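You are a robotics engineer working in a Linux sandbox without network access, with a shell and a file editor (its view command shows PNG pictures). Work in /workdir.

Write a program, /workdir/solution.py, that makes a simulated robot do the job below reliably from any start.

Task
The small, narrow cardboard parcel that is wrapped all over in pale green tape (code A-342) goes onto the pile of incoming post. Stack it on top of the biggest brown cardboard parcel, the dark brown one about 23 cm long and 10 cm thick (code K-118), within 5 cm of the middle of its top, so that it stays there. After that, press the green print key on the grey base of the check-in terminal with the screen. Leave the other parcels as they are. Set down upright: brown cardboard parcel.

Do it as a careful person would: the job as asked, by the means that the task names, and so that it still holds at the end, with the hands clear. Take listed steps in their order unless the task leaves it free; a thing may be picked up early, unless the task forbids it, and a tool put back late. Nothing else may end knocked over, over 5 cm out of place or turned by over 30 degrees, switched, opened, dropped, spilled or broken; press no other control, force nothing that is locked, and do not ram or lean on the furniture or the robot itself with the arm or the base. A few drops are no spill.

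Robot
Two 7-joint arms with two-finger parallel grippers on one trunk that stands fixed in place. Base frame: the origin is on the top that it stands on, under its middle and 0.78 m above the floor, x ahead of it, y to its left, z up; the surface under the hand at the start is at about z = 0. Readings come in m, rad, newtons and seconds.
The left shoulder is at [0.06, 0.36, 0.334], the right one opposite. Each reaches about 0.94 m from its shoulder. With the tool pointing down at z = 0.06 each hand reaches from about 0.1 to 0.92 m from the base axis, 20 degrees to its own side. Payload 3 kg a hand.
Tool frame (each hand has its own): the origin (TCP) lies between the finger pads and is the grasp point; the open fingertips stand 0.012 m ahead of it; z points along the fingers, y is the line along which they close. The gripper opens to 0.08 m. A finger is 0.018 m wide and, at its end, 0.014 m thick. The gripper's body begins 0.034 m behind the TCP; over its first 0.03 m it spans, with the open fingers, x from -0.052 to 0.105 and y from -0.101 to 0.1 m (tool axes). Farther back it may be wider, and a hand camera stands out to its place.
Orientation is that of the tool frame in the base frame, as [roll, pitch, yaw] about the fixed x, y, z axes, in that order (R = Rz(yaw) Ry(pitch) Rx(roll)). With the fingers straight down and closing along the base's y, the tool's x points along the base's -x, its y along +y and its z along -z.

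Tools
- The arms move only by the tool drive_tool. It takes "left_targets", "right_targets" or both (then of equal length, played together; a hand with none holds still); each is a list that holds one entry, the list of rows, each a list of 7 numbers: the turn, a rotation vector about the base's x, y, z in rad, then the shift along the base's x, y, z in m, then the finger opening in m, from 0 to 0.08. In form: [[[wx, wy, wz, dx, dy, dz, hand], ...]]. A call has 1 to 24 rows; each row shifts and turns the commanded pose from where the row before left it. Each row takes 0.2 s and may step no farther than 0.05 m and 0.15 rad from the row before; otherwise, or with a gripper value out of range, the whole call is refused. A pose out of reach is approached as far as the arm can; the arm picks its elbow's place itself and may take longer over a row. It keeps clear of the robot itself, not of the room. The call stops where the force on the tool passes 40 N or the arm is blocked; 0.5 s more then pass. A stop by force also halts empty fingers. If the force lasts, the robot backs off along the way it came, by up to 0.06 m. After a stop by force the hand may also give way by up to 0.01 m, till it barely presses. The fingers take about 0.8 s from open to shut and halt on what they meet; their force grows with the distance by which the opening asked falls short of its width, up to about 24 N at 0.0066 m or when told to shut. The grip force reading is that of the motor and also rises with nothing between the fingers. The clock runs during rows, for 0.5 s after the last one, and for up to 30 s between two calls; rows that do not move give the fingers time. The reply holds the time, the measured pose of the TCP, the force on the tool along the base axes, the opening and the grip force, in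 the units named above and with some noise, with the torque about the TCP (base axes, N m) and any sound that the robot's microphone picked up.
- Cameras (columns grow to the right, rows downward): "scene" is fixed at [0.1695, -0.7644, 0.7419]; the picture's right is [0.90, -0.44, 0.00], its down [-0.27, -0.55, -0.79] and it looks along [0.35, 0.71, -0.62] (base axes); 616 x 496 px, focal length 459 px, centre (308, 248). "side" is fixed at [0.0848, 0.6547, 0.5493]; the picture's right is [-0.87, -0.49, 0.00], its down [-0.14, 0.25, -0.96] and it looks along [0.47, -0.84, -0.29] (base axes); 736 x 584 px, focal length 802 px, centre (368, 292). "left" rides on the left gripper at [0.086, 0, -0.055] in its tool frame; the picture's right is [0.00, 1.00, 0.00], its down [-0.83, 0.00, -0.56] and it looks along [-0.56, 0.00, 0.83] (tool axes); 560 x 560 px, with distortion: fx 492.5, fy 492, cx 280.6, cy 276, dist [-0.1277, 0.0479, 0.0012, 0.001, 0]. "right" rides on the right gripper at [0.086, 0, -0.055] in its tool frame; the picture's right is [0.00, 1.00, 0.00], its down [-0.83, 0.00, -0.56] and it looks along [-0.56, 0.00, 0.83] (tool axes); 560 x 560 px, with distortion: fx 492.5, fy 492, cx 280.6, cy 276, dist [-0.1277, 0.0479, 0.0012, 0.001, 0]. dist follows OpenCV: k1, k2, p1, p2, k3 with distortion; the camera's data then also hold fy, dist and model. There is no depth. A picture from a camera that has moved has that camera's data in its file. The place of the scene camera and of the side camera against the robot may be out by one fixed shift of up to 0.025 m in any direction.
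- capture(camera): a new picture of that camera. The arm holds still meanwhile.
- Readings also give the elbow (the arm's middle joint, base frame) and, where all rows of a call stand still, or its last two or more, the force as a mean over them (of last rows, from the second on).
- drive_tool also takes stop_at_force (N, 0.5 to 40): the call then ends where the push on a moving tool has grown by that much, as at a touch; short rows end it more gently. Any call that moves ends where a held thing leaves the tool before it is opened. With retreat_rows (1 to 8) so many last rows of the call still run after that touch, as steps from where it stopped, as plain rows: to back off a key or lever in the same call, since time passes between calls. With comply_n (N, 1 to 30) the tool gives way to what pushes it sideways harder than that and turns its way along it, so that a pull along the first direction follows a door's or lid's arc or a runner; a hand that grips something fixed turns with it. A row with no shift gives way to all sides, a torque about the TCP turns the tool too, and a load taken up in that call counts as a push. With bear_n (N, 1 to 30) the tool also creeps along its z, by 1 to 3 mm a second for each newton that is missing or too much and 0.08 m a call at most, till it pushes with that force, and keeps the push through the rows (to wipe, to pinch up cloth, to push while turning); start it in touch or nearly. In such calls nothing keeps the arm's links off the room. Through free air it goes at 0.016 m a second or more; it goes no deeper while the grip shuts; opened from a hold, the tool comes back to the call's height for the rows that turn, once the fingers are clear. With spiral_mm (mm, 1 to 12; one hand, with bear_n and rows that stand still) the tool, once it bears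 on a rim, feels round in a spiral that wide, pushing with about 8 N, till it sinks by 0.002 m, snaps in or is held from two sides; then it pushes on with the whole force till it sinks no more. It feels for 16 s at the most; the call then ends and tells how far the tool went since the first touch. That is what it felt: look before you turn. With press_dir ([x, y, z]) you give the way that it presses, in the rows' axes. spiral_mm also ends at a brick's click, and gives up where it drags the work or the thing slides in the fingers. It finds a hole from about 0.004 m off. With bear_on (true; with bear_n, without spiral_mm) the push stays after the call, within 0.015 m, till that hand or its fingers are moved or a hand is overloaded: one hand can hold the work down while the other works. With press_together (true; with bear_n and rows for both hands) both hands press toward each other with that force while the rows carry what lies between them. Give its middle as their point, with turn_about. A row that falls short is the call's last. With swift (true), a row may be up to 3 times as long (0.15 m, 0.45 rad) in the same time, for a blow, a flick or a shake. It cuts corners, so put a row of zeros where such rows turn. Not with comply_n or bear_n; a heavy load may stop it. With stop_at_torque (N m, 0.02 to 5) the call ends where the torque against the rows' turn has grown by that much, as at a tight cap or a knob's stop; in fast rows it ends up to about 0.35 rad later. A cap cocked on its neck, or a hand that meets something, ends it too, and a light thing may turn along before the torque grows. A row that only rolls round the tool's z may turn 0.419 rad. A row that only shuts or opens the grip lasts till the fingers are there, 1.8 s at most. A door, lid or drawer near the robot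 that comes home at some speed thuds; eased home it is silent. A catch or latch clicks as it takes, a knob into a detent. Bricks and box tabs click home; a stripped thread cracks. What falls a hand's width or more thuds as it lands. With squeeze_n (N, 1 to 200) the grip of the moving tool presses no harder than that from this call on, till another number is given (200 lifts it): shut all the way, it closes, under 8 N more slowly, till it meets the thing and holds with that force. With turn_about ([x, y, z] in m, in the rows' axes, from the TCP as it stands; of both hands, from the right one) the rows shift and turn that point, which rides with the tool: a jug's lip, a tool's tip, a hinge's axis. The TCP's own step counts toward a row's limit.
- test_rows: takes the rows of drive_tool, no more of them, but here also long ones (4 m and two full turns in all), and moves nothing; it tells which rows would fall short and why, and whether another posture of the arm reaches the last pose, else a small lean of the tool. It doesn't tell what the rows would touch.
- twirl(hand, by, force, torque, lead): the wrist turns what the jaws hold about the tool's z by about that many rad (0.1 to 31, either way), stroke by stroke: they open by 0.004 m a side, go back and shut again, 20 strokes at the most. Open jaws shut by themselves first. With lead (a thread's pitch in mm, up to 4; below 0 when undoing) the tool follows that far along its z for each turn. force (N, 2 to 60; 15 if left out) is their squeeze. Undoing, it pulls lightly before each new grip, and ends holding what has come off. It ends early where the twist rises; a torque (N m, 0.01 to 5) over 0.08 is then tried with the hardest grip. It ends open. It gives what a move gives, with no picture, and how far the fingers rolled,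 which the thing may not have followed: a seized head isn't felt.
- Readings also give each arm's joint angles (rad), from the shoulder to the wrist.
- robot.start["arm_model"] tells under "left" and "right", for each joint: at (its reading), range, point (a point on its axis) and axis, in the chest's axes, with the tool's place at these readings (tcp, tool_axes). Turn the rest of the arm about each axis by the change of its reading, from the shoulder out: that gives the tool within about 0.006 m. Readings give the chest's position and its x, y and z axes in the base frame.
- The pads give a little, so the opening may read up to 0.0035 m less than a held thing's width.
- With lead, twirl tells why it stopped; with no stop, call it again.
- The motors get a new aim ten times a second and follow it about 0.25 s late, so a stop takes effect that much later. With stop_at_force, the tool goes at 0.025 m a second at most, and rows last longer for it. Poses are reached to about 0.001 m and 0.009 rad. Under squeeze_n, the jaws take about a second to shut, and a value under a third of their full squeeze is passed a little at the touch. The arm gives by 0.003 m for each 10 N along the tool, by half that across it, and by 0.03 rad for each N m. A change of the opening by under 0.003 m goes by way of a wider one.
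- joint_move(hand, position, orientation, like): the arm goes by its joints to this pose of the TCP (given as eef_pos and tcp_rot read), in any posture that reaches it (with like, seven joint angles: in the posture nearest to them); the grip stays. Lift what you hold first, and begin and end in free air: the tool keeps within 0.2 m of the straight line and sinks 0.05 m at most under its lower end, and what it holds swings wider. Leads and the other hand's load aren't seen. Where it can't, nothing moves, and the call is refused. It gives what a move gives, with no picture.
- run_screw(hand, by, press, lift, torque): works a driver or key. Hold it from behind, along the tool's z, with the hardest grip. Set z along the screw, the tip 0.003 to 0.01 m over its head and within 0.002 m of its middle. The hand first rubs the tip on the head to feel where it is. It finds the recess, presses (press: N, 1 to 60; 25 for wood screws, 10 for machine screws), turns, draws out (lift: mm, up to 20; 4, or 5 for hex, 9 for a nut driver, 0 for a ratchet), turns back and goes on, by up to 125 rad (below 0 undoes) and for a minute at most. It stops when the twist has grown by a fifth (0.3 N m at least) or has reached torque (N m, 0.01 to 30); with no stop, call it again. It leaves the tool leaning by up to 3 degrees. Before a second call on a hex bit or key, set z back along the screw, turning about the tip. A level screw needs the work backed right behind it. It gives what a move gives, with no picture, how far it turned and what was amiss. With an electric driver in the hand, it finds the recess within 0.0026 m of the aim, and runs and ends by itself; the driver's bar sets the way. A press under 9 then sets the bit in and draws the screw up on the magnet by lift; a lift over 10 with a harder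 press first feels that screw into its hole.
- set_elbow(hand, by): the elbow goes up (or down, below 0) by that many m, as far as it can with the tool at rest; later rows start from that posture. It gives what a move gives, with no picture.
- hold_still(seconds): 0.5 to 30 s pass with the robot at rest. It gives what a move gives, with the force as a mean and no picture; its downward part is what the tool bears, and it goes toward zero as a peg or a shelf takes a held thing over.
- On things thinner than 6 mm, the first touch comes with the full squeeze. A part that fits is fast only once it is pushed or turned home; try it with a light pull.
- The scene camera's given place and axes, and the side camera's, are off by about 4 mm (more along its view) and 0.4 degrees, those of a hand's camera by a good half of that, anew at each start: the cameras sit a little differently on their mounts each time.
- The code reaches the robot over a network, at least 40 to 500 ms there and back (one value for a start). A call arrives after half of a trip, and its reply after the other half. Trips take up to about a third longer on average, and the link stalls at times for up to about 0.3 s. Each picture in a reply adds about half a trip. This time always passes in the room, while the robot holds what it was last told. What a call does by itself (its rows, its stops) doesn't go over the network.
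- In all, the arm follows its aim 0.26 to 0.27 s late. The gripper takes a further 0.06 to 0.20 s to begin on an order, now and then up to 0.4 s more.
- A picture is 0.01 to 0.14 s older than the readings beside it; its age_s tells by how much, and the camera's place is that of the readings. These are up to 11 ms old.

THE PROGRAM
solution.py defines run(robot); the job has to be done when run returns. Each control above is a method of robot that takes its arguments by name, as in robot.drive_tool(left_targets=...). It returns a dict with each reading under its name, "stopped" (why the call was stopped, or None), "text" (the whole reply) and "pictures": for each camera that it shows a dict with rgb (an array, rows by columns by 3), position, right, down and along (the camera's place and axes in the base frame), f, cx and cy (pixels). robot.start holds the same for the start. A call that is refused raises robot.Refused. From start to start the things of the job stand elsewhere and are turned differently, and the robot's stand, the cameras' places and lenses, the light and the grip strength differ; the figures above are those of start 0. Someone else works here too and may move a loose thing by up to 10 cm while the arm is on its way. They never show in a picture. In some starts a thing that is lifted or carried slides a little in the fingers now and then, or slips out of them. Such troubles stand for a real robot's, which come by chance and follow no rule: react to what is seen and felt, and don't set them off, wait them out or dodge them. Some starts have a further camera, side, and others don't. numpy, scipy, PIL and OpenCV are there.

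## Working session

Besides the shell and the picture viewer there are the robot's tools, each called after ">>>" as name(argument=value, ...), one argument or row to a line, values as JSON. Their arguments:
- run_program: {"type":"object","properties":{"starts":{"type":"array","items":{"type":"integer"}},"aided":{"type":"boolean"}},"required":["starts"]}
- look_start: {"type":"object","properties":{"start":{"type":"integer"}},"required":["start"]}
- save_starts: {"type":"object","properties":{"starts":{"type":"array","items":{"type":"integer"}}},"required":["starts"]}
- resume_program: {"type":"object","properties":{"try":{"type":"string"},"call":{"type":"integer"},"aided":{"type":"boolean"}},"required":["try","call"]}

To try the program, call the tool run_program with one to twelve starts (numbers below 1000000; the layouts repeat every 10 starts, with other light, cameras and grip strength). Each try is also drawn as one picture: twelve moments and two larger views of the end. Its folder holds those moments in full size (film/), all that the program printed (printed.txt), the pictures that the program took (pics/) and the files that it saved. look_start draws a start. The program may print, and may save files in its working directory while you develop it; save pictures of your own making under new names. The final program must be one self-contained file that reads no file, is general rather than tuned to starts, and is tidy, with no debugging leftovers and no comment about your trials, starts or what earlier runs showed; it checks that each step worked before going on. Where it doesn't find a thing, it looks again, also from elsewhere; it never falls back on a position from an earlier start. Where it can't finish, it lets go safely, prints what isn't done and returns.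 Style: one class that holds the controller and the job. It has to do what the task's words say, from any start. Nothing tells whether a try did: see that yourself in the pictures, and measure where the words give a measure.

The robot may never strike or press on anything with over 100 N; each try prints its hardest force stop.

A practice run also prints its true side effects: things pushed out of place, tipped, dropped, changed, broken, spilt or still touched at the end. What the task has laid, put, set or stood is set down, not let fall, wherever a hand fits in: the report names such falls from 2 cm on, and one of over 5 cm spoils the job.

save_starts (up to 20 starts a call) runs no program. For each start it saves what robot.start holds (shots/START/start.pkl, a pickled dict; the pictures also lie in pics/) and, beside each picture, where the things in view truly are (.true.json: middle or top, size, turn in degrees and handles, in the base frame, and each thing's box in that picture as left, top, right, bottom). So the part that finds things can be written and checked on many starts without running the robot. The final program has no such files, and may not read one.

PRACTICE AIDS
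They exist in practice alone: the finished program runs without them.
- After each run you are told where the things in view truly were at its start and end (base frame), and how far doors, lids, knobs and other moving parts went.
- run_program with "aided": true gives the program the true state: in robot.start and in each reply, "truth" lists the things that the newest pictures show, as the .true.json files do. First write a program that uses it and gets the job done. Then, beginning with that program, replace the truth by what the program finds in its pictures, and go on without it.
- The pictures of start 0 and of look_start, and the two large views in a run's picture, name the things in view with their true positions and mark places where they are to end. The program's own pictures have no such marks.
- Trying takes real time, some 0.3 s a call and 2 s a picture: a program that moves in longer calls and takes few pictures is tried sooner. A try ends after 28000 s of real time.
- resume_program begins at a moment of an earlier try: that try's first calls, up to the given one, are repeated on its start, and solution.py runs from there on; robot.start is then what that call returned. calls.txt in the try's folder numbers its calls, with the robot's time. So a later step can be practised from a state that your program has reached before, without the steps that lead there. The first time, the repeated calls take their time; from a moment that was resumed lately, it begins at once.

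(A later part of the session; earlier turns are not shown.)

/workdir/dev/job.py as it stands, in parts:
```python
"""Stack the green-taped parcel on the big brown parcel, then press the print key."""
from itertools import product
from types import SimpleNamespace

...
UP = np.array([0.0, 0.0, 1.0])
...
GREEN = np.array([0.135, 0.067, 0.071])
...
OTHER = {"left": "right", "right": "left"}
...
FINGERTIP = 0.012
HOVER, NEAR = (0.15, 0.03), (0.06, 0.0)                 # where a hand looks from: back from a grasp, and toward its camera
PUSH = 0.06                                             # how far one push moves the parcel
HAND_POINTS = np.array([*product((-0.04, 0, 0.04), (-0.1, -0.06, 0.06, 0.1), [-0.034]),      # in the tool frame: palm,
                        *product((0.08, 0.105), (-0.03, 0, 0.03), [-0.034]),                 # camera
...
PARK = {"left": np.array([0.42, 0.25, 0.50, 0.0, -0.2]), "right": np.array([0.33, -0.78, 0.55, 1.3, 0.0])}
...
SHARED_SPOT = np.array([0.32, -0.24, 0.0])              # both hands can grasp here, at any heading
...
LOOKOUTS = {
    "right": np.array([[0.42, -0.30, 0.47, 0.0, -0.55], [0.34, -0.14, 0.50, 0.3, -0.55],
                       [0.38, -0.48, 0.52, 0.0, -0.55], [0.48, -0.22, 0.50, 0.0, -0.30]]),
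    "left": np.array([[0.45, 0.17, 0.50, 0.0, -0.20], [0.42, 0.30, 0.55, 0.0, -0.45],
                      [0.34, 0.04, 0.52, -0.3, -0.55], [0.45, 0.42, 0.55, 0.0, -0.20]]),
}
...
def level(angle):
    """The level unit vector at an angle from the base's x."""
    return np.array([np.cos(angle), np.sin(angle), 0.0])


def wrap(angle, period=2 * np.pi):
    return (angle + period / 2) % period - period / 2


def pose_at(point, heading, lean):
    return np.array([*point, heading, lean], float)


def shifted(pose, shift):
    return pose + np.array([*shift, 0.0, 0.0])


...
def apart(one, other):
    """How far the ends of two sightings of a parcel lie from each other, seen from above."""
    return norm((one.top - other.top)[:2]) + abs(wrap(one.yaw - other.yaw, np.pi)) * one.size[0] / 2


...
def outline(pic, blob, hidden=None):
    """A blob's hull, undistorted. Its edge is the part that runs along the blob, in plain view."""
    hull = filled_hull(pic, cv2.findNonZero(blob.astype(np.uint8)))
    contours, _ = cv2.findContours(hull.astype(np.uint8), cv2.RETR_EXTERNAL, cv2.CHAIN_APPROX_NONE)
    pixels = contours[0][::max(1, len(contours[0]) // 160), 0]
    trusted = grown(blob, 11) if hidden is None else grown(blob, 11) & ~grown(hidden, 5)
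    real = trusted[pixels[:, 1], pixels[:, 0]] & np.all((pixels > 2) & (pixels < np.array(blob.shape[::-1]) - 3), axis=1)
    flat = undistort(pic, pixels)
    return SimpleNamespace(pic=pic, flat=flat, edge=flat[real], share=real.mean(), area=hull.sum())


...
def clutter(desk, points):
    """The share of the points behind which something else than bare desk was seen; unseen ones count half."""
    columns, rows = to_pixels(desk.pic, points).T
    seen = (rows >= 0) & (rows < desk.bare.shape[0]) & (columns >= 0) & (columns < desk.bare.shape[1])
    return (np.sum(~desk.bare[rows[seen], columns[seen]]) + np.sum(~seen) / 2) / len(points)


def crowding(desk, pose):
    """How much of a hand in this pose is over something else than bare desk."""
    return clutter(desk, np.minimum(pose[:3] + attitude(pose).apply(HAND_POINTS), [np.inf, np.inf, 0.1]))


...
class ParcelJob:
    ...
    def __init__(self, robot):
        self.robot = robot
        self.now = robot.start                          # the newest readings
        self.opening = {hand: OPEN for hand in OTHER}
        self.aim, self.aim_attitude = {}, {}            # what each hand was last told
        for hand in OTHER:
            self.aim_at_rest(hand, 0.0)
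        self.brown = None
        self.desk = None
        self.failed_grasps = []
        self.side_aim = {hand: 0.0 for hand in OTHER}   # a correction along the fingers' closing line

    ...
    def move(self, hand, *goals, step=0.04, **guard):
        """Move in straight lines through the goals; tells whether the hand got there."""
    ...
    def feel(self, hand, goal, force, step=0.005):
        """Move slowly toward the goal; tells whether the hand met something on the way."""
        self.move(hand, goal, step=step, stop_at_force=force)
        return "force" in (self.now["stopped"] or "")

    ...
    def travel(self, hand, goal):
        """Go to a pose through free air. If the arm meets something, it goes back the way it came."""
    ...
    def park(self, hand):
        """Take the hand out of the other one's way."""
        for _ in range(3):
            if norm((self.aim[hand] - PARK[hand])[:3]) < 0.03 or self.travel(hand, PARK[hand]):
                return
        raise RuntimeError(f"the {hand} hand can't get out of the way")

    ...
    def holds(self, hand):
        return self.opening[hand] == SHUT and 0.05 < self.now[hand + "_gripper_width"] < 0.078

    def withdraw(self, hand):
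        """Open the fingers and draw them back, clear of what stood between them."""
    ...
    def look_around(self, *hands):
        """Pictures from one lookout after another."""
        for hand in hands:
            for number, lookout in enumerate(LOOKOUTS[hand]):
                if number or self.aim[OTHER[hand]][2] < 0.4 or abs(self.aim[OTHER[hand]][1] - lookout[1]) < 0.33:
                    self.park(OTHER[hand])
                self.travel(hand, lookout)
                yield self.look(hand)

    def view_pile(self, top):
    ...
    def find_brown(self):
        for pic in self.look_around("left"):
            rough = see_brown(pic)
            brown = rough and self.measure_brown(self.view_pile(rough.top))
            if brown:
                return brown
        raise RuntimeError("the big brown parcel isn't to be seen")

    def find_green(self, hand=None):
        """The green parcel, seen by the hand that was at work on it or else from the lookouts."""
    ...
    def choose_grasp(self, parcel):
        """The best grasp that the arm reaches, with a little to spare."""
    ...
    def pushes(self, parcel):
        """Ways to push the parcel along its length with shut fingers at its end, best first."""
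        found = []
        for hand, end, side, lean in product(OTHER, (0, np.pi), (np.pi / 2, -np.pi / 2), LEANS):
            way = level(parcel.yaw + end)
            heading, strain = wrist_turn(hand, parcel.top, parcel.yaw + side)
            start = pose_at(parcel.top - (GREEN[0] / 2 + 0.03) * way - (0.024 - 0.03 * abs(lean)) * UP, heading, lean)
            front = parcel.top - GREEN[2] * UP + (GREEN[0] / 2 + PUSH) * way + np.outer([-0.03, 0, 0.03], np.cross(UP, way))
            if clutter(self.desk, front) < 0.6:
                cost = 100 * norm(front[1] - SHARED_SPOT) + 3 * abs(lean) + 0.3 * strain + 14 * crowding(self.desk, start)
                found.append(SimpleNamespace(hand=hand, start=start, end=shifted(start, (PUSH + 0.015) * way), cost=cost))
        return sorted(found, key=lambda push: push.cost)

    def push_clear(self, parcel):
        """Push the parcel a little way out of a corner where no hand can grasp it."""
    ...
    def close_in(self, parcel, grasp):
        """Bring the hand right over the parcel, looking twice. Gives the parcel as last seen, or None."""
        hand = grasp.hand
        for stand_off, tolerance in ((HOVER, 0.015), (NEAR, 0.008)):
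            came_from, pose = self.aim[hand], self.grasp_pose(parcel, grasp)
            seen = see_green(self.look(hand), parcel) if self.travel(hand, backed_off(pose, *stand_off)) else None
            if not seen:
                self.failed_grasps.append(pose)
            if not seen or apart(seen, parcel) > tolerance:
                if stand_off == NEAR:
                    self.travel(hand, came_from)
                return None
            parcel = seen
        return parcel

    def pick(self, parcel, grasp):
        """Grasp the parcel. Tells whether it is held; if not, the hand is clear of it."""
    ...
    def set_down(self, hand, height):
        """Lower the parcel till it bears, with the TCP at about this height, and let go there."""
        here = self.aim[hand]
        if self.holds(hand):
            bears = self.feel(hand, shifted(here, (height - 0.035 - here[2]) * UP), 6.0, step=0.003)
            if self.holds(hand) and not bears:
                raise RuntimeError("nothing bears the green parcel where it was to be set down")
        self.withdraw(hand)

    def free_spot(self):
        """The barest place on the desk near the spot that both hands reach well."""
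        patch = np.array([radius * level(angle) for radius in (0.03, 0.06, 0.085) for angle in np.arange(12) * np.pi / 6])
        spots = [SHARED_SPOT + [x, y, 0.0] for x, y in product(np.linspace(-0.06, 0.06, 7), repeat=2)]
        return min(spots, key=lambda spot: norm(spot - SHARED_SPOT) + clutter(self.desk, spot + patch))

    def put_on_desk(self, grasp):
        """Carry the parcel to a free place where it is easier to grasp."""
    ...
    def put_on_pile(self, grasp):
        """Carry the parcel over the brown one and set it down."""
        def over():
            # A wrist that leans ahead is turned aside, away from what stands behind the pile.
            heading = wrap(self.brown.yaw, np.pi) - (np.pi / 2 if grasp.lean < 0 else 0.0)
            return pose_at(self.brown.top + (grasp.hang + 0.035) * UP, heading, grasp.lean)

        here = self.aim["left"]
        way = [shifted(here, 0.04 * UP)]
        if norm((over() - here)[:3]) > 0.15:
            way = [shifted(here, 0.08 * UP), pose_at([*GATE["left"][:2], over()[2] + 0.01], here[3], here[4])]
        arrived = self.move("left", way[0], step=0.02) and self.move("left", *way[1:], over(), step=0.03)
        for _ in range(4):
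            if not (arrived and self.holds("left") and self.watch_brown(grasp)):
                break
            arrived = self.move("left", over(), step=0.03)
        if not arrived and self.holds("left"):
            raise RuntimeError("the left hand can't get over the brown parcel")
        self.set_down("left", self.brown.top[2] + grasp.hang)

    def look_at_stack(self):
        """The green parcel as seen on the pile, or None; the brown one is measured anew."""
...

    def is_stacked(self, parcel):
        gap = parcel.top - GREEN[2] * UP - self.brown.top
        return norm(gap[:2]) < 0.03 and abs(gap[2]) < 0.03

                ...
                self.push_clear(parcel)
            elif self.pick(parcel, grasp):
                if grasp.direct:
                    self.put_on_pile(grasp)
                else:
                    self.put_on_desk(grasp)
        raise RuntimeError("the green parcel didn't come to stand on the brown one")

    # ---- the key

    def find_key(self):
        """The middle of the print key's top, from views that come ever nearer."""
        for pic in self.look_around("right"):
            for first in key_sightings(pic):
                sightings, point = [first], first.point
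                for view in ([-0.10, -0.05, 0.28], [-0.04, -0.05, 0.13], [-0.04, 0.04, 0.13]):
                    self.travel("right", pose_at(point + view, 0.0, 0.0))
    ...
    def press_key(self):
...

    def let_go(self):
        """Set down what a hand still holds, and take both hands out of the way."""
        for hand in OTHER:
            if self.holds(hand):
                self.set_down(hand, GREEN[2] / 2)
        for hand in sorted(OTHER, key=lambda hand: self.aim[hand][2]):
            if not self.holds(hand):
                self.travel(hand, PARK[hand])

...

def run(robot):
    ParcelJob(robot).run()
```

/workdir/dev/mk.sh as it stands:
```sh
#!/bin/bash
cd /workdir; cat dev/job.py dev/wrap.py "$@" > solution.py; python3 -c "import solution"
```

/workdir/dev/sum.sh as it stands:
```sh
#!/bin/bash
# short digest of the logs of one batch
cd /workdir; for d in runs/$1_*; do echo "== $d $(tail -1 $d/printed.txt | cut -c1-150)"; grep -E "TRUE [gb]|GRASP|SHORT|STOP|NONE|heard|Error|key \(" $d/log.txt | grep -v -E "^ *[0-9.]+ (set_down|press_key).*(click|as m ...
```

```bash
cd /workdir && cp dev/job.py dev/job_v1.py && python3 - <<'EOF'
import re
p='dev/job.py'; s=open(p).read()
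def rep(a,b):
    global s
    assert s.count(a)==1,(s.count(a),a)
    s=s.replace(a,b)
rep('''    """How far the ends of two sightings of a parcel lie from each other, seen from above."""
    return norm((one.top - other.top)[:2]) + abs(wrap(one.yaw - other.yaw, np.pi)) * one.size[0] / 2
''','''    """How far the ends of two sightings of a parcel lie from each other; along its length it counts less."""
    along, across = (one.top - other.top) @ np.array([level(one.yaw), level(one.yaw + np.pi / 2)]).T
    return np.hypot(0.4 * along, across) + abs(wrap(one.yaw - other.yaw, np.pi)) * one.size[0] / 2
''')
rep('''            if not seen:
                self.failed_grasps.append(pose)
            if not seen or apart(seen, parcel) > tolerance:
                if stand_off == NEAR:
                    self.travel(hand, came_from)
                return None
''','''            if not seen or apart(seen, parcel) > tolerance:
                if not seen or stand_off == NEAR:
                    self.failed_grasps.append(pose)
                if stand_off == NEAR:
                    self.travel(hand, came_from)
                return None
''')
open(p,'w').write(s)
EOF
grep -n "hang" dev/job.py; awk 'length>120{print FILENAME": "FNR": "length}' dev/job.py
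```

```text
83:    """The corners of a box of this size that hangs from the top of a fitted box."""
577:                grasp.hang = self.aim[hand][2] - (parcel.top[2] - GREEN[2])
606:        point = self.free_spot() + grasp.offset * level(here[3]) + (grasp.hang + 0.02) * UP
610:        self.set_down(hand, grasp.hang)
614:        held = SimpleNamespace(top=self.aim["left"][:3] + (GREEN[2] - grasp.hang + 0.01) * UP,
628:            return pose_at(self.brown.top + (grasp.hang + 0.035) * UP, heading, grasp.lean)
641:        self.set_down("left", self.brown.top[2] + grasp.hang)
dev/job.py: 28: 123
dev/job.py: 168: 121
dev/job.py: 530: 124
dev/job.py: 532: 122
dev/job.py: 533: 122
dev/job.py: 599: 122
```

```bash
cd /workdir && python3 - <<'EOF'
p='dev/job.py'; s=open(p).read()
def rep(a,b):
    global s
    assert s.count(a)==1,(s.count(a),a)
    s=s.replace(a,b)
rep('from itertools import product\n','from contextlib import suppress\nfrom itertools import product\n')
rep('''HOVER, NEAR = (0.15, 0.03), (0.06, 0.0)                 # where a hand looks from: back from a grasp, and toward its camera
PUSH = 0.06                                             # how far one push moves the parcel
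''','''HOVER, NEAR = (0.15, 0.03), (0.06, 0.0)                 # a hand looks from so far back, and toward its camera
PUSH = 0.06                                             # how far one push moves the parcel
''')
rep('''    real = trusted[pixels[:, 1], pixels[:, 0]] & np.all((pixels > 2) & (pixels < np.array(blob.shape[::-1]) - 3), axis=1)
''','''    in_frame = np.all((pixels > 2) & (pixels < np.array(blob.shape[::-1]) - 3), axis=1)
    real = trusted[pixels[:, 1], pixels[:, 0]] & in_frame
''')
rep('''            start = pose_at(parcel.top - (GREEN[0] / 2 + 0.03) * way - (0.024 - 0.03 * abs(lean)) * UP, heading, lean)
            front = parcel.top - GREEN[2] * UP + (GREEN[0] / 2 + PUSH) * way + np.outer([-0.03, 0, 0.03], np.cross(UP, way))
            if clutter(self.desk, front) < 0.6:
                cost = 100 * norm(front[1] - SHARED_SPOT) + 3 * abs(lean) + 0.3 * strain + 14 * crowding(self.desk, start)
                found.append(SimpleNamespace(hand=hand, start=start, end=shifted(start, (PUSH + 0.015) * way), cost=cost))
''','''            start = pose_at(parcel.top - (GREEN[0] / 2 + 0.03) * way - (0.024 - 0.03 * abs(lean)) * UP, heading, lean)
            finish = shifted(start, (PUSH + 0.015) * way)
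            front = parcel.top - GREEN[2] * UP + (GREEN[0] / 2 + PUSH) * way
            if clutter(self.desk, front + np.outer([-0.03, 0, 0.03], np.cross(UP, way))) < 0.6:
                cost = 100 * norm(front - SHARED_SPOT) + 3 * abs(lean) + 0.3 * strain + 14 * crowding(self.desk, start)
                found.append(SimpleNamespace(hand=hand, start=start, end=finish, cost=cost))
''')
rep('''        patch = np.array([radius * level(angle) for radius in (0.03, 0.06, 0.085) for angle in np.arange(12) * np.pi / 6])
''','''        patch = np.array([radius * level(hour * np.pi / 6) for radius in (0.03, 0.06, 0.085) for hour in range(12)])
''')
rep('''            for number, lookout in enumerate(LOOKOUTS[hand]):
                if number or self.aim[OTHER[hand]][2] < 0.4 or abs(self.aim[OTHER[hand]][1] - lookout[1]) < 0.33:
                    self.park(OTHER[hand])
                self.travel(hand, lookout)
''','''            self.park(OTHER[hand])
            for lookout in LOOKOUTS[hand]:
                self.travel(hand, lookout)
''')
rep('''        """Lower the parcel till it bears, with the TCP at about this height, and let go there."""
''','''        """Lower the parcel till it bears, with the TCP at about this height, and let go; else keep it."""
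''')
rep('''                raise RuntimeError("nothing bears the green parcel where it was to be set down")
''','''                self.move(hand, here, step=0.02)
                return
''')
rep('''        point = self.free_spot() + grasp.offset * level(here[3]) + (grasp.hang + 0.02) * UP
        over = pose_at([*point[:2], max(point[2], here[2] + 0.02)], here[3], here[4])
        if self.move(hand, shifted(here, 0.02 * UP), step=0.01):
            self.move(hand, over, pose_at(point, here[3], here[4]), step=0.02)
        self.set_down(hand, grasp.hang)
''','''        point = self.free_spot() + grasp.offset * level(grasp.heading) + (grasp.hang + 0.02) * UP
        low = pose_at(point, grasp.heading, grasp.lean)
        self.park(OTHER[hand])
        if self.move(hand, shifted(here, 0.02 * UP), step=0.01):
            self.move(hand, shifted(low, max(here[2] - grasp.hang, 0.0) * UP), low, step=0.02)
        self.set_down(hand, grasp.hang)
        if self.holds(hand):
            raise RuntimeError("the green parcel can't be set down on the desk")
''')
rep('''        if not arrived and self.holds("left"):
            raise RuntimeError("the left hand can't get over the brown parcel")
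        self.set_down("left", self.brown.top[2] + grasp.hang)
''','''        if arrived or not self.holds("left"):
            self.set_down("left", self.brown.top[2] + grasp.hang)
        if self.holds("left"):
            self.put_on_desk(grasp)
            self.brown = self.find_brown()
''')
a=s.index('    def is_stacked(self, parcel):'); b=s.index('    # ---- the key')
s=s[:a]+'''    def is_stacked(self, parcel, within):
        gap = parcel.top - GREEN[2] * UP - self.brown.top
        return norm(gap[:2]) < within and abs(gap[2]) < 0.03

    def shift(self, parcel):
        """Take the parcel to the pile, or first to a better place. Gives the hand that went to grasp it."""
        grasp = self.choose_grasp(parcel)
        if not grasp:
            self.push_clear(parcel)
            return None
        if self.pick(parcel, grasp):
            if grasp.direct:
                self.put_on_pile(grasp)
            else:
                self.put_on_desk(grasp)
        return grasp.hand

'''+s[b:]
a=s.index('    def let_go(self):'); b=s.index('def run(robot):')
s=s[:a]+'''    def work(self):
        """Look, and do what is due: stack the parcel, then press the key, then see that the stack has held."""
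        self.brown = self.find_brown()
        hand = None
        for _ in range(30):
            parcel = self.find_green(hand)
            if parcel.top[2] > self.brown.top[2]:
                parcel = self.look_at_stack() or parcel
            self.stacked = self.is_stacked(parcel, 0.045 if self.pressed else 0.03)
            if not self.stacked:
                self.pressed = False
                hand = self.shift(parcel)
            elif not self.pressed:
                self.press_key()
                self.pressed = True
                self.park("right")
                hand = "left"
            else:
                return
        raise RuntimeError("too many tries")

    def let_go(self):
        """Lower what a hand still holds till it bears, and take both hands out of the way."""
        for hand in filter(self.holds, OTHER):
            self.feel(hand, shifted(self.aim[hand], (0.02 - self.aim[hand][2]) * UP), 6.0)
            self.withdraw(hand)
        for hand in sorted(OTHER, key=lambda hand: self.aim[hand][2]):
            self.travel(hand, PARK[hand])

    def run(self):
        try:
            self.work()
            print("Done: the green parcel stands on the brown one and the print key was pressed.")
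        except (RuntimeError, self.robot.Refused) as trouble:
            steps = {"stacking the green parcel": self.stacked, "pressing the print key": self.pressed}
            left_over = [step for step, done in steps.items() if not done] or ["the last check"]
            print(f"Not done: {' and '.join(left_over)} ({trouble}).")
            with suppress(self.robot.Refused):
                self.let_go()


'''+s[b:]
rep('''        self.desk = None
''','''        self.desk = None
        self.stacked = self.pressed = False
''')
open(p,'w').write(s)
EOF
awk 'length>120{print FILENAME": "FNR": "length}' dev/job.py; dev/mk.sh
```

```text
(no output)
```

>>> run_program(
  starts=[10,11,12,13,14,15,16,17,18,19],
  aided=true,
)

```text
start 10: the program ran to its end; ended at 127 s after 102 calls; force stops 0; side effects: none; picture: runs/015_start10/film.png
truly, at the start (base frame, m): cardboard parcel middle [0.32, -0.404, 0.036], turned -75.0 degrees; cardboard parcel middle [0.607, 0.177, 0.196], turned -105.0 degrees; print key middle [0.532, -0.195, 0.049], slid to -0.0 (shut 0.0, open 0.003); mode dial middle [0.548, -0.312, 0.054], turned to -40.0 degrees (shut -40.0, open 40.0); feed key middle [0.555, -0.55, 0.08], slid to -0.0 (shut 0.0, open 0.003); undo key middle [0.532, -0.242, 0.049], slid to -0.0 (shut 0.0, open 0.003); parcel terminal plug middle [0.77, -0.43, 0.16], turned -90.0 degrees; printer lid middle [0.639, -0.52, 0.085], turned to -0.0 degrees (shut 0.0, open 105.0); large padded mailer middle [0.584, 0.204, 0.122], turned -95.0 degrees; label printer middle [0.61, -0.52, 0.039], turned -90.0 degrees
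truly, at the end (base frame, m): cardboard parcel middle [0.605, 0.175, 0.273], turned -105.0 degrees; cardboard parcel middle [0.607, 0.177, 0.196], turned -106.0 degrees; print key middle [0.532, -0.195, 0.049], slid to -0.0 (shut 0.0, open 0.003); large padded mailer middle [0.584, 0.204, 0.122], turned -95.0 degrees; padded mailer middle [0.609, 0.172, 0.118], turned -95.0 degrees; dark mailing bag middle [0.52, 0.256, 0.087], turned -74.0 degrees
truly, parts that move: print key slides from 0 (shut) to 3 (open) mm: -0 at the start, -0 to 3 on the way, -0 at the end; mode dial turns from -40 (shut) to 40 (open) degrees: -40 at the start, -40 to -40 on the way, -40 at the end; feed key slides from 0 (shut) to 3 (open) mm: -0 at the start, -0 to -0 on the way, -0 at the end; undo key slides from 0 (shut) to 3 (open) mm: -0 at the start, -0 to -0 on the way, -0 at the end; printer lid turns from 0 (shut) to 105 (open) degrees: -0 at the start, -0 to -0 on the way, -0 at the end; terminal power switch turns from -12 (shut) to 12 (open) degrees: 12 at the start, 12 to 12 on the way, 12 at the end
Done: the green parcel stands on the brown one and the print key was pressed.

start 11: the program ran to its end; ended at 157 s after 132 calls; force stops 0; side effects: none; picture: runs/015_start11/film.png
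truly, at the start (base frame, m): cardboard parcel middle [0.234, -0.271, 0.036], turned -159.0 degrees; cardboard parcel middle [0.607, 0.227, 0.196], turned -105.0 degrees; print key middle [0.532, -0.145, 0.049], slid to -0.0 (shut 0.0, open 0.003); large padded mailer middle [0.584, 0.254, 0.122], turned -95.0 degrees; padded mailer middle [0.609, 0.222, 0.118], turned -95.0 degrees; dark mailing bag middle [0.52, 0.306, 0.087], turned -74.0 degrees; parcel terminal plug middle [0.77, -0.38, 0.16], turned -90.0 degrees; mode dial middle [0.548, -0.262, 0.054], turned to -40.0 degrees (shut -40.0, open 40.0)
truly, at the end (base frame, m): cardboard parcel middle [0.604, 0.223, 0.273], turned -105.0 degrees; cardboard parcel middle [0.607, 0.227, 0.196], turned -105.0 degrees; print key middle [0.532, -0.145, 0.049], slid to -0.0 (shut 0.0, open 0.003); large padded mailer middle [0.584, 0.254, 0.122], turned -95.0 degrees; padded mailer middle [0.609, 0.222, 0.118], turned -95.0 degrees; dark mailing bag middle [0.52, 0.306, 0.087], turned -74.0 degrees
truly, parts that move: print key slides from 0 (shut) to 3 (open) mm: -0 at the start, -0 to 3 on the way, -0 at the end; mode dial turns from -40 (shut) to 40 (open) degrees: -40 at the start, -40 to -40 on the way, -40 at the end; undo key slides from 0 (shut) to 3 (open) mm: -0 at the start, -0 to -0 on the way, -0 at the end; terminal power switch turns from -12 (shut) to 12 (open) degrees: 12 at the start, 12 to 12 on the way, 12 at the end; feed key slides from 0 (shut) to 3 (open) mm: -0 at the start, -0 to -0 on the way, -0 at the end; printer lid turns from 0 (shut) to 105 (open) degrees: -0 at the start, -0 to -0 on the way, -0 at the end
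Done: the green parcel stands on the brown one and the print key was pressed.

start 12: the program ran to its end; ended at 97 s after 63 calls; force stops 0; side effects: none; picture: runs/015_start12/film.png
truly, at the start (base frame, m): cardboard parcel middle [0.26, -0.291, 0.036], turned 102.0 degrees; cardboard parcel middle [0.607, 0.227, 0.196], turned -105.0 degrees; print key middle [0.532, -0.145, 0.049], slid to -0.0 (shut 0.0, open 0.003); large padded mailer middle [0.584, 0.254, 0.122], turned -95.0 degrees; padded mailer middle [0.609, 0.222, 0.118], turned -95.0 degrees; parcel terminal plug middle [0.77, -0.38, 0.16], turned -90.0 degrees; dark mailing bag middle [0.52, 0.306, 0.087], turned -74.0 degrees; mode dial middle [0.548, -0.262, 0.054], turned to -40.0 degrees (shut -40.0, open 40.0)
truly, at the end (base frame, m): cardboard parcel middle [0.605, 0.226, 0.274], turned -106.0 degrees; cardboard parcel middle [0.607, 0.227, 0.196], turned -105.0 degrees; print key middle [0.532, -0.145, 0.049], slid to -0.0 (shut 0.0, open 0.003); large padded mailer middle [0.584, 0.254, 0.122], turned -95.0 degrees; padded mailer middle [0.609, 0.222, 0.118], turned -95.0 degrees; dark mailing bag middle [0.52, 0.306, 0.087], turned -74.0 degrees
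truly, parts that move: print key slides from 0 (shut) to 3 (open) mm: -0 at the start, -0 to 3 on the way, -0 at the end; mode dial turns from -40 (shut) to 40 (open) degrees: -40 at the start, -40 to -40 on the way, -40 at the end; terminal power switch turns from -12 (shut) to 12 (open) degrees: 12 at the start, 12 to 12 on the way, 12 at the end; undo key slides from 0 (shut) to 3 (open) mm: -0 at the start, -0 to -0 on the way, -0 at the end; feed key slides from 0 (shut) to 3 (open) mm: -0 at the start, -0 to -0 on the way, -0 at the end; printer lid turns from 0 (shut) to 105 (open) degrees: -0 at the start, -0 to -0 on the way, -0 at the end
Done: the green parcel stands on the brown one and the print key was pressed.

start 13: the program ran to its end; ended at 89 s after 56 calls; force stops 0; side effects: none; picture: runs/015_start13/film.png
truly, at the start (base frame, m): cardboard parcel middle [0.327, -0.303, 0.036], turned -102.0 degrees; cardboard parcel middle [0.607, 0.227, 0.196], turned -105.0 degrees; print key middle [0.532, -0.145, 0.049], slid to -0.0 (shut 0.0, open 0.003); mode dial middle [0.548, -0.262, 0.054], turned to -40.0 degrees (shut -40.0, open 40.0); undo key middle [0.532, -0.192, 0.049], slid to -0.0 (shut 0.0, open 0.003); parcel terminal plug middle [0.77, -0.38, 0.16], turned -90.0 degrees; scanner plug middle [0.635, -0.085, 0.069], turned -90.0 degrees; terminal power switch middle [0.536, -0.08, 0.048], turned to 12.0 degrees (shut -12.0, open 12.0); printer lid middle [0.639, -0.47, 0.085], turned to -0.0 degrees (shut 0.0, open 105.0); large padded mailer middle [0.584, 0.254, 0.122], turned -95.0 degrees; feed key middle [0.555, -0.5, 0.08], slid to -0.0 (shut 0.0, open 0.003); padded mailer middle [0.609, 0.222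, 0.118], turned -95.0 degrees; label printer middle [0.61, -0.47, 0.039], turned -90.0 degrees
truly, at the end (base frame, m): cardboard parcel middle [0.606, 0.23, 0.274], turned -105.0 degrees; cardboard parcel middle [0.607, 0.227, 0.196], turned -105.0 degrees; print key middle [0.532, -0.145, 0.049], slid to -0.0 (shut 0.0, open 0.003); large padded mailer middle [0.584, 0.254, 0.122], turned -95.0 degrees; padded mailer middle [0.609, 0.222, 0.118], turned -95.0 degrees; dark mailing bag middle [0.52, 0.306, 0.087], turned -74.0 degrees
truly, parts that move: print key slides from 0 (shut) to 3 (open) mm: -0 at the start, -0 to 3 on the way, -0 at the end; mode dial turns from -40 (shut) to 40 (open) degrees: -40 at the start, -40 to -40 on the way, -40 at the end; undo key slides from 0 (shut) to 3 (open) mm: -0 at the start, -0 to -0 on the way, -0 at the end; terminal power switch turns from -12 (shut) to 12 (open) degrees: 12 at the start, 12 to 12 on the way, 12 at the end; printer lid turns from 0 (shut) to 105 (open) degrees: -0 at the start, -0 to -0 on the way, -0 at the end; feed key slides from 0 (shut) to 3 (open) mm: -0 at the start, -0 to -0 on the way, -0 at the end
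Done: the green parcel stands on the brown one and the print key was pressed.

start 14: the program ran to its end; ended at 97 s after 62 calls; force stops 0; side effects: none; picture: runs/015_start14/film.png
truly, at the start (base frame, m): cardboard parcel middle [0.34, -0.271, 0.036], turned -141.0 degrees; cardboard parcel middle [0.607, 0.227, 0.196], turned -105.0 degrees; print key middle [0.532, -0.145, 0.049], slid to -0.0 (shut 0.0, open 0.003); large padded mailer middle [0.584, 0.254, 0.122], turned -95.0 degrees; padded mailer middle [0.609, 0.222, 0.118], turned -95.0 degrees; parcel terminal plug middle [0.77, -0.38, 0.16], turned -90.0 degrees; feed key middle [0.555, -0.5, 0.08], slid to -0.0 (shut 0.0, open 0.003); dark mailing bag middle [0.52, 0.306, 0.087], turned -74.0 degrees; printer lid middle [0.639, -0.47, 0.085], turned to -0.0 degrees (shut 0.0, open 105.0); mode dial middle [0.548, -0.262, 0.054], turned to -40.0 degrees (shut -40.0, open 40.0)
truly, at the end (base frame, m): cardboard parcel middle [0.603, 0.221, 0.273], turned -105.0 degrees; cardboard parcel middle [0.607, 0.227, 0.196], turned -106.0 degrees; print key middle [0.532, -0.145, 0.049], slid to -0.0 (shut 0.0, open 0.003); large padded mailer middle [0.584, 0.254, 0.122], turned -95.0 degrees; padded mailer middle [0.609, 0.222, 0.118], turned -95.0 degrees; dark mailing bag middle [0.52, 0.306, 0.087], turned -74.0 degrees
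truly, parts that move: print key slides from 0 (shut) to 3 (open) mm: -0 at the start, -0 to 3 on the way, -0 at the end; feed key slides from 0 (shut) to 3 (open) mm: -0 at the start, -0 to -0 on the way, -0 at the end; printer lid turns from 0 (shut) to 105 (open) degrees: -0 at the start, -0 to -0 on the way, -0 at the end; mode dial turns from -40 (shut) to 40 (open) degrees: -40 at the start, -40 to -40 on the way, -40 at the end; undo key slides from 0 (shut) to 3 (open) mm: -0 at the start, -0 to -0 on the way, -0 at the end; terminal power switch turns from -12 (shut) to 12 (open) degrees: 12 at the start, 12 to 12 on the way, 12 at the end; parcel scale tare button slides from 0 (shut) to 2 (open) mm: -0 at the start, -0 to -0 on the way, -0 at the end
Done: the green parcel stands on the brown one and the print key was pressed.

start 15: the program ran to its end; ended at 103 s after 56 calls; force stops 0; side effects: none; picture: runs/015_start15/film.png
truly, at the start (base frame, m): cardboard parcel middle [0.313, -0.379, 0.036], turned -157.0 degrees; cardboard parcel middle [0.607, 0.227, 0.196], turned -105.0 degrees; print key middle [0.532, -0.145, 0.049], slid to -0.0 (shut 0.0, open 0.003); feed key middle [0.555, -0.5, 0.08], slid to -0.0 (shut 0.0, open 0.003); large padded mailer middle [0.584, 0.254, 0.122], turned -95.0 degrees; parcel terminal plug middle [0.77, -0.38, 0.16], turned -90.0 degrees; padded mailer middle [0.609, 0.222, 0.118], turned -95.0 degrees; printer lid middle [0.639, -0.47, 0.085], turned to -0.0 degrees (shut 0.0, open 105.0); mode dial middle [0.548, -0.262, 0.054], turned to -40.0 degrees (shut -40.0, open 40.0); undo key middle [0.532, -0.192, 0.049], slid to -0.0 (shut 0.0, open 0.003)
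truly, at the end (base frame, m): cardboard parcel middle [0.601, 0.224, 0.273], turned -105.0 degrees; cardboard parcel middle [0.607, 0.227, 0.196], turned -105.0 degrees; print key middle [0.532, -0.145, 0.049], slid to -0.0 (shut 0.0, open 0.003); large padded mailer middle [0.584, 0.254, 0.122], turned -95.0 degrees; padded mailer middle [0.609, 0.222, 0.118], turned -95.0 degrees; dark mailing bag middle [0.52, 0.306, 0.087], turned -74.0 degrees
truly, parts that move: print key slides from 0 (shut) to 3 (open) mm: -0 at the start, -0 to 3 on the way, -0 at the end; feed key slides from 0 (shut) to 3 (open) mm: -0 at the start, -0 to -0 on the way, -0 at the end; printer lid turns from 0 (shut) to 105 (open) degrees: -0 at the start, -0 to -0 on the way, -0 at the end; mode dial turns from -40 (shut) to 40 (open) degrees: -40 at the start, -40 to -40 on the way, -40 at the end; undo key slides from 0 (shut) to 3 (open) mm: -0 at the start, -0 to -0 on the way, -0 at the end; terminal power switch turns from -12 (shut) to 12 (open) degrees: 12 at the start, 12 to 12 on the way, 12 at the end; parcel scale tare button slides from 0 (shut) to 2 (open) mm: -0 at the start, -0 to -0 on the way, -0 at the end
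Done: the green parcel stands on the brown one and the print key was pressed.

start 16: the program ran to its end; ended at 82 s after 56 calls; force stops 0; side effects: none; picture: runs/015_start16/film.png
truly, at the start (base frame, m): cardboard parcel middle [0.324, -0.219, 0.036], turned 9.0 degrees; cardboard parcel middle [0.607, 0.227, 0.196], turned -105.0 degrees; print key middle [0.532, -0.145, 0.049], slid to -0.0 (shut 0.0, open 0.003); large padded mailer middle [0.584, 0.254, 0.122], turned -95.0 degrees; padded mailer middle [0.609, 0.222, 0.118], turned -95.0 degrees; mode dial middle [0.548, -0.262, 0.054], turned to -40.0 degrees (shut -40.0, open 40.0); undo key middle [0.532, -0.192, 0.049], slid to -0.0 (shut 0.0, open 0.003); cardboard parcel middle [0.702, 0.115, 0.056], turned -86.0 degrees; dark mailing bag middle [0.52, 0.306, 0.087], turned -74.0 degrees; feed key middle [0.555, -0.5, 0.08], slid to -0.0 (shut 0.0, open 0.003); parcel terminal plug middle [0.77, -0.38, 0.16], turned -90.0 degrees; scanner plug middle [0.635, -0.085, 0.069], turned -90.0 degrees; printer lid middle [0.639, -0.47, 0.085], turned to -0.0 degrees (shut 0.0, open 105.0); terminal power switch middle [0.536, -0.08, 0.048], turned to 12.0 degrees (shut -12.0, open 12.0)
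truly, at the end (base frame, m): cardboard parcel middle [0.61, 0.222, 0.273], turned 74.0 degrees; cardboard parcel middle [0.607, 0.227, 0.196], turned -105.0 degrees; print key middle [0.532, -0.145, 0.049], slid to -0.0 (shut 0.0, open 0.003); large padded mailer middle [0.584, 0.254, 0.122], turned -95.0 degrees; padded mailer middle [0.609, 0.222, 0.118], turned -95.0 degrees; dark mailing bag middle [0.52, 0.306, 0.087], turned -74.0 degrees
truly, parts that move: print key slides from 0 (shut) to 3 (open) mm: -0 at the start, -0 to 3 on the way, -0 at the end; mode dial turns from -40 (shut) to 40 (open) degrees: -40 at the start, -40 to -40 on the way, -40 at the end; undo key slides from 0 (shut) to 3 (open) mm: -0 at the start, -0 to -0 on the way, -0 at the end; feed key slides from 0 (shut) to 3 (open) mm: -0 at the start, -0 to -0 on the way, -0 at the end; printer lid turns from 0 (shut) to 105 (open) degrees: -0 at the start, -0 to -0 on the way, -0 at the end; terminal power switch turns from -12 (shut) to 12 (open) degrees: 12 at the start, 12 to 12 on the way, 12 at the end
Done: the green parcel stands on the brown one and the print key was pressed.

start 17: the program ran to its end; ended at 106 s after 57 calls; force stops 0; side effects: none; picture: runs/015_start17/film.png
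truly, at the start (base frame, m): cardboard parcel middle [0.285, -0.417, 0.036], turned 138.0 degrees; cardboard parcel middle [0.607, 0.227, 0.196], turned -105.0 degrees; print key middle [0.532, -0.145, 0.049], slid to -0.0 (shut 0.0, open 0.003); large padded mailer middle [0.584, 0.254, 0.122], turned -95.0 degrees; padded mailer middle [0.609, 0.222, 0.118], turned -95.0 degrees; mode dial middle [0.548, -0.262, 0.054], turned to -40.0 degrees (shut -40.0, open 40.0); undo key middle [0.532, -0.192, 0.049], slid to -0.0 (shut 0.0, open 0.003); parcel terminal plug middle [0.77, -0.38, 0.16], turned -90.0 degrees; terminal power switch middle [0.536, -0.08, 0.048], turned to 12.0 degrees (shut -12.0, open 12.0); scanner plug middle [0.635, -0.085, 0.069], turned -90.0 degrees; feed key middle [0.555, -0.5, 0.08], slid to -0.0 (shut 0.0, open 0.003); printer lid middle [0.639, -0.47, 0.085], turned to -0.0 degrees (shut 0.0, open 105.0)
truly, at the end (base frame, m): cardboard parcel middle [0.607, 0.222, 0.273], turned -105.0 degrees; cardboard parcel middle [0.607, 0.227, 0.196], turned -105.0 degrees; print key middle [0.532, -0.145, 0.049], slid to -0.0 (shut 0.0, open 0.003); large padded mailer middle [0.584, 0.254, 0.122], turned -95.0 degrees; padded mailer middle [0.609, 0.222, 0.118], turned -95.0 degrees; dark mailing bag middle [0.52, 0.306, 0.087], turned -74.0 degrees
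truly, parts that move: print key slides from 0 (shut) to 3 (open) mm: -0 at the start, -0 to 3 on the way, -0 at the end; mode dial turns from -40 (shut) to 40 (open) degrees: -40 at the start, -40 to -40 on the way, -40 at the end; undo key slides from 0 (shut) to 3 (open) mm: -0 at the start, -0 to -0 on the way, -0 at the end; terminal power switch turns from -12 (shut) to 12 (open) degrees: 12 at the start, 12 to 12 on the way, 12 at the end; feed key slides from 0 (shut) to 3 (open) mm: -0 at the start, -0 to -0 on the way, -0 at the end; printer lid turns from 0 (shut) to 105 (open) degrees: -0 at the start, -0 to -0 on the way, -0 at the end; parcel scale tare button slides from 0 (shut) to 2 (open) mm: -0 at the start, -0 to -0 on the way, -0 at the end
Done: the green parcel stands on the brown one and the print key was pressed.

start 18: the program ran to its end; ended at 99 s after 63 calls; force stops 0; side effects: none; picture: runs/015_start18/film.png
truly, at the start (base frame, m): cardboard parcel middle [0.216, -0.212, 0.036], turned -166.0 degrees; cardboard parcel middle [0.607, 0.277, 0.196], turned -105.0 degrees; print key middle [0.532, -0.095, 0.049], slid to -0.0 (shut 0.0, open 0.003); large padded mailer middle [0.584, 0.304, 0.122], turned -95.0 degrees; padded mailer middle [0.609, 0.272, 0.118], turned -95.0 degrees; mode dial middle [0.548, -0.212, 0.054], turned to -40.0 degrees (shut -40.0, open 40.0); undo key middle [0.532, -0.142, 0.049], slid to -0.0 (shut 0.0, open 0.003); parcel terminal plug middle [0.77, -0.33, 0.16], turned -90.0 degrees; feed key middle [0.555, -0.45, 0.08], slid to -0.0 (shut 0.0, open 0.003); printer lid middle [0.639, -0.42, 0.085], turned to -0.0 degrees (shut 0.0, open 105.0); dark mailing bag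 middle [0.52, 0.356, 0.087], turned -74.0 degrees; terminal power switch middle [0.536, -0.03, 0.048], turned to 12.0 degrees (shut -12.0, open 12.0)
truly, at the end (base frame, m): cardboard parcel middle [0.604, 0.273, 0.273], turned -105.0 degrees; cardboard parcel middle [0.607, 0.277, 0.196], turned -106.0 degrees; print key middle [0.532, -0.095, 0.049], slid to -0.0 (shut 0.0, open 0.003); large padded mailer middle [0.584, 0.304, 0.122], turned -95.0 degrees; padded mailer middle [0.609, 0.272, 0.118], turned -95.0 degrees; dark mailing bag middle [0.52, 0.356, 0.087], turned -74.0 degrees; rubber stamp middle [0.31, -0.86, 0.129], turned -80.0 degrees
truly, parts that move: print key slides from 0 (shut) to 3 (open) mm: -0 at the start, -0 to 3 on the way, -0 at the end; mode dial turns from -40 (shut) to 40 (open) degrees: -40 at the start, -40 to -40 on the way, -40 at the end; undo key slides from 0 (shut) to 3 (open) mm: -0 at the start, -0 to -0 on the way, -0 at the end; feed key slides from 0 (shut) to 3 (open) mm: -0 at the start, -0 to -0 on the way, -0 at the end; printer lid turns from 0 (shut) to 105 (open) degrees: -0 at the start, -0 to -0 on the way, -0 at the end; terminal power switch turns from -12 (shut) to 12 (open) degrees: 12 at the start, 12 to 12 on the way, 12 at the end
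Done: the green parcel stands on the brown one and the print key was pressed.

start 19: the program ran to its end; ended at 91 s after 56 calls; force stops 0; side effects: none; picture: runs/015_start19/film.png
truly, at the start (base frame, m): cardboard parcel middle [0.296, -0.291, 0.036], turned -124.0 degrees; cardboard parcel middle [0.607, 0.227, 0.196], turned -105.0 degrees; print key middle [0.532, -0.145, 0.049], slid to -0.0 (shut 0.0, open 0.003); parcel terminal plug middle [0.77, -0.38, 0.16], turned -90.0 degrees; printer lid middle [0.639, -0.47, 0.085], turned to -0.0 degrees (shut 0.0, open 105.0); feed key middle [0.555, -0.5, 0.08], slid to -0.0 (shut 0.0, open 0.003); large padded mailer middle [0.584, 0.254, 0.122], turned -95.0 degrees; mode dial middle [0.548, -0.262, 0.054], turned to -40.0 degrees (shut -40.0, open 40.0); padded mailer middle [0.609, 0.222, 0.118], turned -95.0 degrees; label printer middle [0.61, -0.47, 0.039], turned -90.0 degrees; undo key middle [0.532, -0.192, 0.049], slid to -0.0 (shut 0.0, open 0.003); label printer plug middle [0.77, -0.62, 0.16], turned -90.0 degrees; parcel terminal cord middle [0.733, -0.366, 0.04]; dark mailing bag middle [0.52, 0.306, 0.087], turned -74.0 degrees
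truly, at the end (base frame, m): cardboard parcel middle [0.605, 0.22, 0.273], turned -105.0 degrees; cardboard parcel middle [0.607, 0.227, 0.196], turned -105.0 degrees; print key middle [0.532, -0.145, 0.049], slid to -0.0 (shut 0.0, open 0.003); large padded mailer middle [0.584, 0.254, 0.122], turned -95.0 degrees; padded mailer middle [0.609, 0.222, 0.118], turned -95.0 degrees; dark mailing bag middle [0.52, 0.306, 0.087], turned -74.0 degrees
truly, parts that move: print key slides from 0 (shut) to 3 (open) mm: -0 at the start, -0 to 3 on the way, -0 at the end; printer lid turns from 0 (shut) to 105 (open) degrees: -0 at the start, -0 to -0 on the way, -0 at the end; feed key slides from 0 (shut) to 3 (open) mm: -0 at the start, -0 to -0 on the way, -0 at the end; mode dial turns from -40 (shut) to 40 (open) degrees: -40 at the start, -40 to -40 on the way, -40 at the end; undo key slides from 0 (shut) to 3 (open) mm: -0 at the start, -0 to -0 on the way, -0 at the end; terminal power switch turns from -12 (shut) to 12 (open) degrees: 12 at the start, 12 to 12 on the way, 12 at the end
Done: the green parcel stands on the brown one and the print key was pressed.
```

```bash
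cd /workdir && dev/sum.sh 015 170
```

```text
== runs/015_start10 Done: the green parcel stands on the brown one and the print key was pressed.
  TRUE g [0.32, -0.404, 0.036] -75.0 0
  TRUE b [0.607, 0.177, 0.196] -105.0 3
  GRASP {'right', 0.27, -0.3, 0.0, 0.0, 4.67} tests 16
  SHORT of (0.320 -0.240 0.018 0.265 -0.300) at (0.320 -0.240 0.074 0.265 -0.300) 
  TRUE g [0.319, -0.24, 0.036] -75.0 0
  GRASP {'left', 0.27, 0.0, 0.0, 1.0, 0.43} tests 1
 58.7 put_on_pile l 4 (0.316 -0.241 0.125) w 0.0000 STOP  4 (left hand): the held thing left the tool
  SHORT of (0.316 -0.240 0.124 0.272 0.000) at (0.316 -0.241 0.125 0.278 -0.000) 
  TRUE g [0.313, -0.237, 0.036] -74.0 0
  GRASP {'left', 0.3, 0.0, 0.0, 1.0, 0.44} tests 1
  TRUE g [0.605, 0.177, 0.308] -105.0 0
  TRUE g [0.605, 0.175, 0.273] -105.0 3
  key (0.531 -0.196 0.049) ERR (-0.8 -1.0 -5.5)
== runs/015_start11 Done: the green parcel stands on the brown one and the print key was pressed.
  TRUE g [0.234, -0.271, 0.036] -159.0 0
  TRUE b [0.607, 0.227, 0.196] -105.0 3
  GRASP {'left', -1.2, 0.3, -0.05, 0.0, 6.89} tests 42
  TRUE g [0.292, -0.233, 0.036] -161.0 0
  see_green NONE
  GRASP {'left', -1.23, 0.0, 0.0, 1.0, 0.01} tests 1
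 55.2 put_on_pile l 4 (0.290 -0.234 0.124) w 0.0000 STOP  4 (left hand): the held thing left the tool
  SHORT of (0.290 -0.234 0.126 -1.231 0.000) at (0.290 -0.234 0.124 -1.227 0.000) 
  TRUE g [0.279, -0.23, 0.036] -161.0 0
  GRASP {'left', -1.23, 0.0, 0.0, 1.0, 0.0} tests 1
 75.5 put_on_pile l 20 (0.282 -0.226 0.135) w 0.0002 STOP  2 (left hand): the held thing left the tool
  SHORT of (0.605 0.224 0.321 -0.262 0.000) at (0.282 -0.226 0.135 -1.236 -0.000) 
  TRUE g [0.268, -0.237, 0.036] -164.0 0
  GRASP {'left', -1.28, 0.0, 0.0, 1.0, 0.01} tests 1
  TRUE g [0.606, 0.226, 0.309] -105.0 0
  TRUE g [0.604, 0.223, 0.273] -105.0 3
  key (0.531 -0.143 0.051) ERR (-1.1 2.0 -3.5)
== runs/015_start12 Done: the green parcel stands on the brown one and the print key was pressed.
  TRUE g [0.26, -0.291, 0.036] 102.0 0
  TRUE b [0.607, 0.227, 0.196] -105.0 3
  GRASP {'left', -2.92, 0.0, 0.0, 1.0, 0.49} tests 1
  TRUE g [0.212, -0.214, 0.036] 104.0 0
  see_green NONE
  TRUE g [0.209, -0.211, 0.036] 104.0 0
  GRASP {'left', -2.92, 0.0, 0.0, 1.0, 0.8} tests 1
  TRUE g [0.605, 0.226, 0.31] -106.0 0
  TRUE g [0.605, 0.226, 0.274] -106.0 3
  key (0.530 -0.143 0.045) ERR (-1.9 2.1 -8.7)
== runs/015_start13 Done: the green parcel stands on the brown one and the print key was pressed.
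  TRUE g [0.327, -0.303, 0.036] -102.0 0
  TRUE b [0.607, 0.227, 0.196] -105.0 3
  GRASP {'left', -0.2, 0.0, 0.0, 1.0, 0.3} tests 1
  TRUE g [0.606, 0.232, 0.312] -105.0 0
  TRUE g [0.606, 0.23, 0.274] -105.0 3
  key (0.530 -0.143 0.050) ERR (-1.8 1.6 -4.1)
== runs/015_start14 Done: the green parcel stands on the brown one and the print key was pressed.
  TRUE g [0.34, -0.271, 0.036] -141.0 0
  TRUE b [0.607, 0.227, 0.196] -105.0 3
  GRASP {'left', -0.88, 0.0, 0.0, 1.0, 0.08} tests 1
  TRUE g [0.26, -0.323, 0.036] -140.0 0
  see_green NONE
  GRASP {'left', -0.9, 0.0, 0.0, 1.0, 1.39} tests 1
  TRUE g [0.603, 0.221, 0.311] -105.0 0
  TRUE g [0.603, 0.221, 0.273] -105.0 3
  key (0.532 -0.146 0.050) ERR (-0.1 -1.0 -4.4)
== runs/015_start15 Done: the green parcel stands on the brown one and the print key was pressed.
  TRUE g [0.313, -0.379, 0.036] -157.0 0
  TRUE b [0.607, 0.227, 0.196] -105.0 3
  GRASP {'left', -1.17, 0.0, 0.0, 1.0, 0.02} tests 1
  TRUE g [0.602, 0.227, 0.314] -106.0 0
  TRUE g [0.601, 0.224, 0.273] -105.0 3
  key (0.536 -0.147 0.048) ERR (3.7 -1.5 -6.2)
== runs/015_start16 Done: the green parcel stands on the brown one and the print key was pressed.
  TRUE g [0.324, -0.219, 0.036] 9.0 0
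  TRUE b [0.607, 0.227, 0.196] -105.0 3
  GRASP {'left', -1.41, 0.0, 0.0, 1.0, 0.08} tests 1
  TRUE g [0.61, 0.224, 0.309] 74.0 0
  TRUE g [0.61, 0.222, 0.273] 74.0 3
  key (0.532 -0.145 0.050) ERR (-0.3 -0.2 -4.0)
== runs/015_start17 Done: the green parcel stands on the brown one and the print key was pressed.
  TRUE g [0.285, -0.417, 0.036] 138.0 0
  TRUE b [0.607, 0.227, 0.196] -105.0 3
  GRASP {'left', -2.29, 0.3, 0.0, 1.0, 1.84} tests 2
  TRUE g [0.608, 0.224, 0.312] -105.0 0
  TRUE g [0.607, 0.222, 0.273] -105.0 3
  key (0.531 -0.147 0.049) ERR (-0.8 -1.5 -4.9)
== runs/015_start18 Done: the green parcel stands on the brown one and the print key was pressed.
  TRUE g [0.216, -0.212, 0.036] -166.0 0
  TRUE b [0.607, 0.277, 0.196] -105.0 3
  GRASP {'left', -1.32, 0.0, 0.0, 1.0, 0.32} tests 1
  TRUE g [0.285, -0.243, 0.036] -164.0 0
  TRUE g [0.304, -0.251, 0.036] -164.0 0
  GRASP {'left', -1.27, 0.0, 0.0, 1.0, 0.02} tests 1
  TRUE g [0.606, 0.273, 0.313] -105.0 0
  TRUE g [0.604, 0.273, 0.273] -105.0 3
  key (0.532 -0.095 0.052) ERR (0.2 -0.1 -1.8)
== runs/015_start19 Done: the green parcel stands on the brown one and the print key was pressed.
  TRUE g [0.296, -0.291, 0.036] -124.0 0
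  TRUE b [0.607, 0.227, 0.196] -105.0 3
  GRASP {'left', -0.58, 0.0, 0.0, 1.0, 0.19} tests 1
  TRUE g [0.606, 0.222, 0.309] -105.0 0
  TRUE g [0.605, 0.22, 0.273] -105.0 3
  key (0.532 -0.150 0.051) ERR (-0.3 -5.2 -3.2)
```

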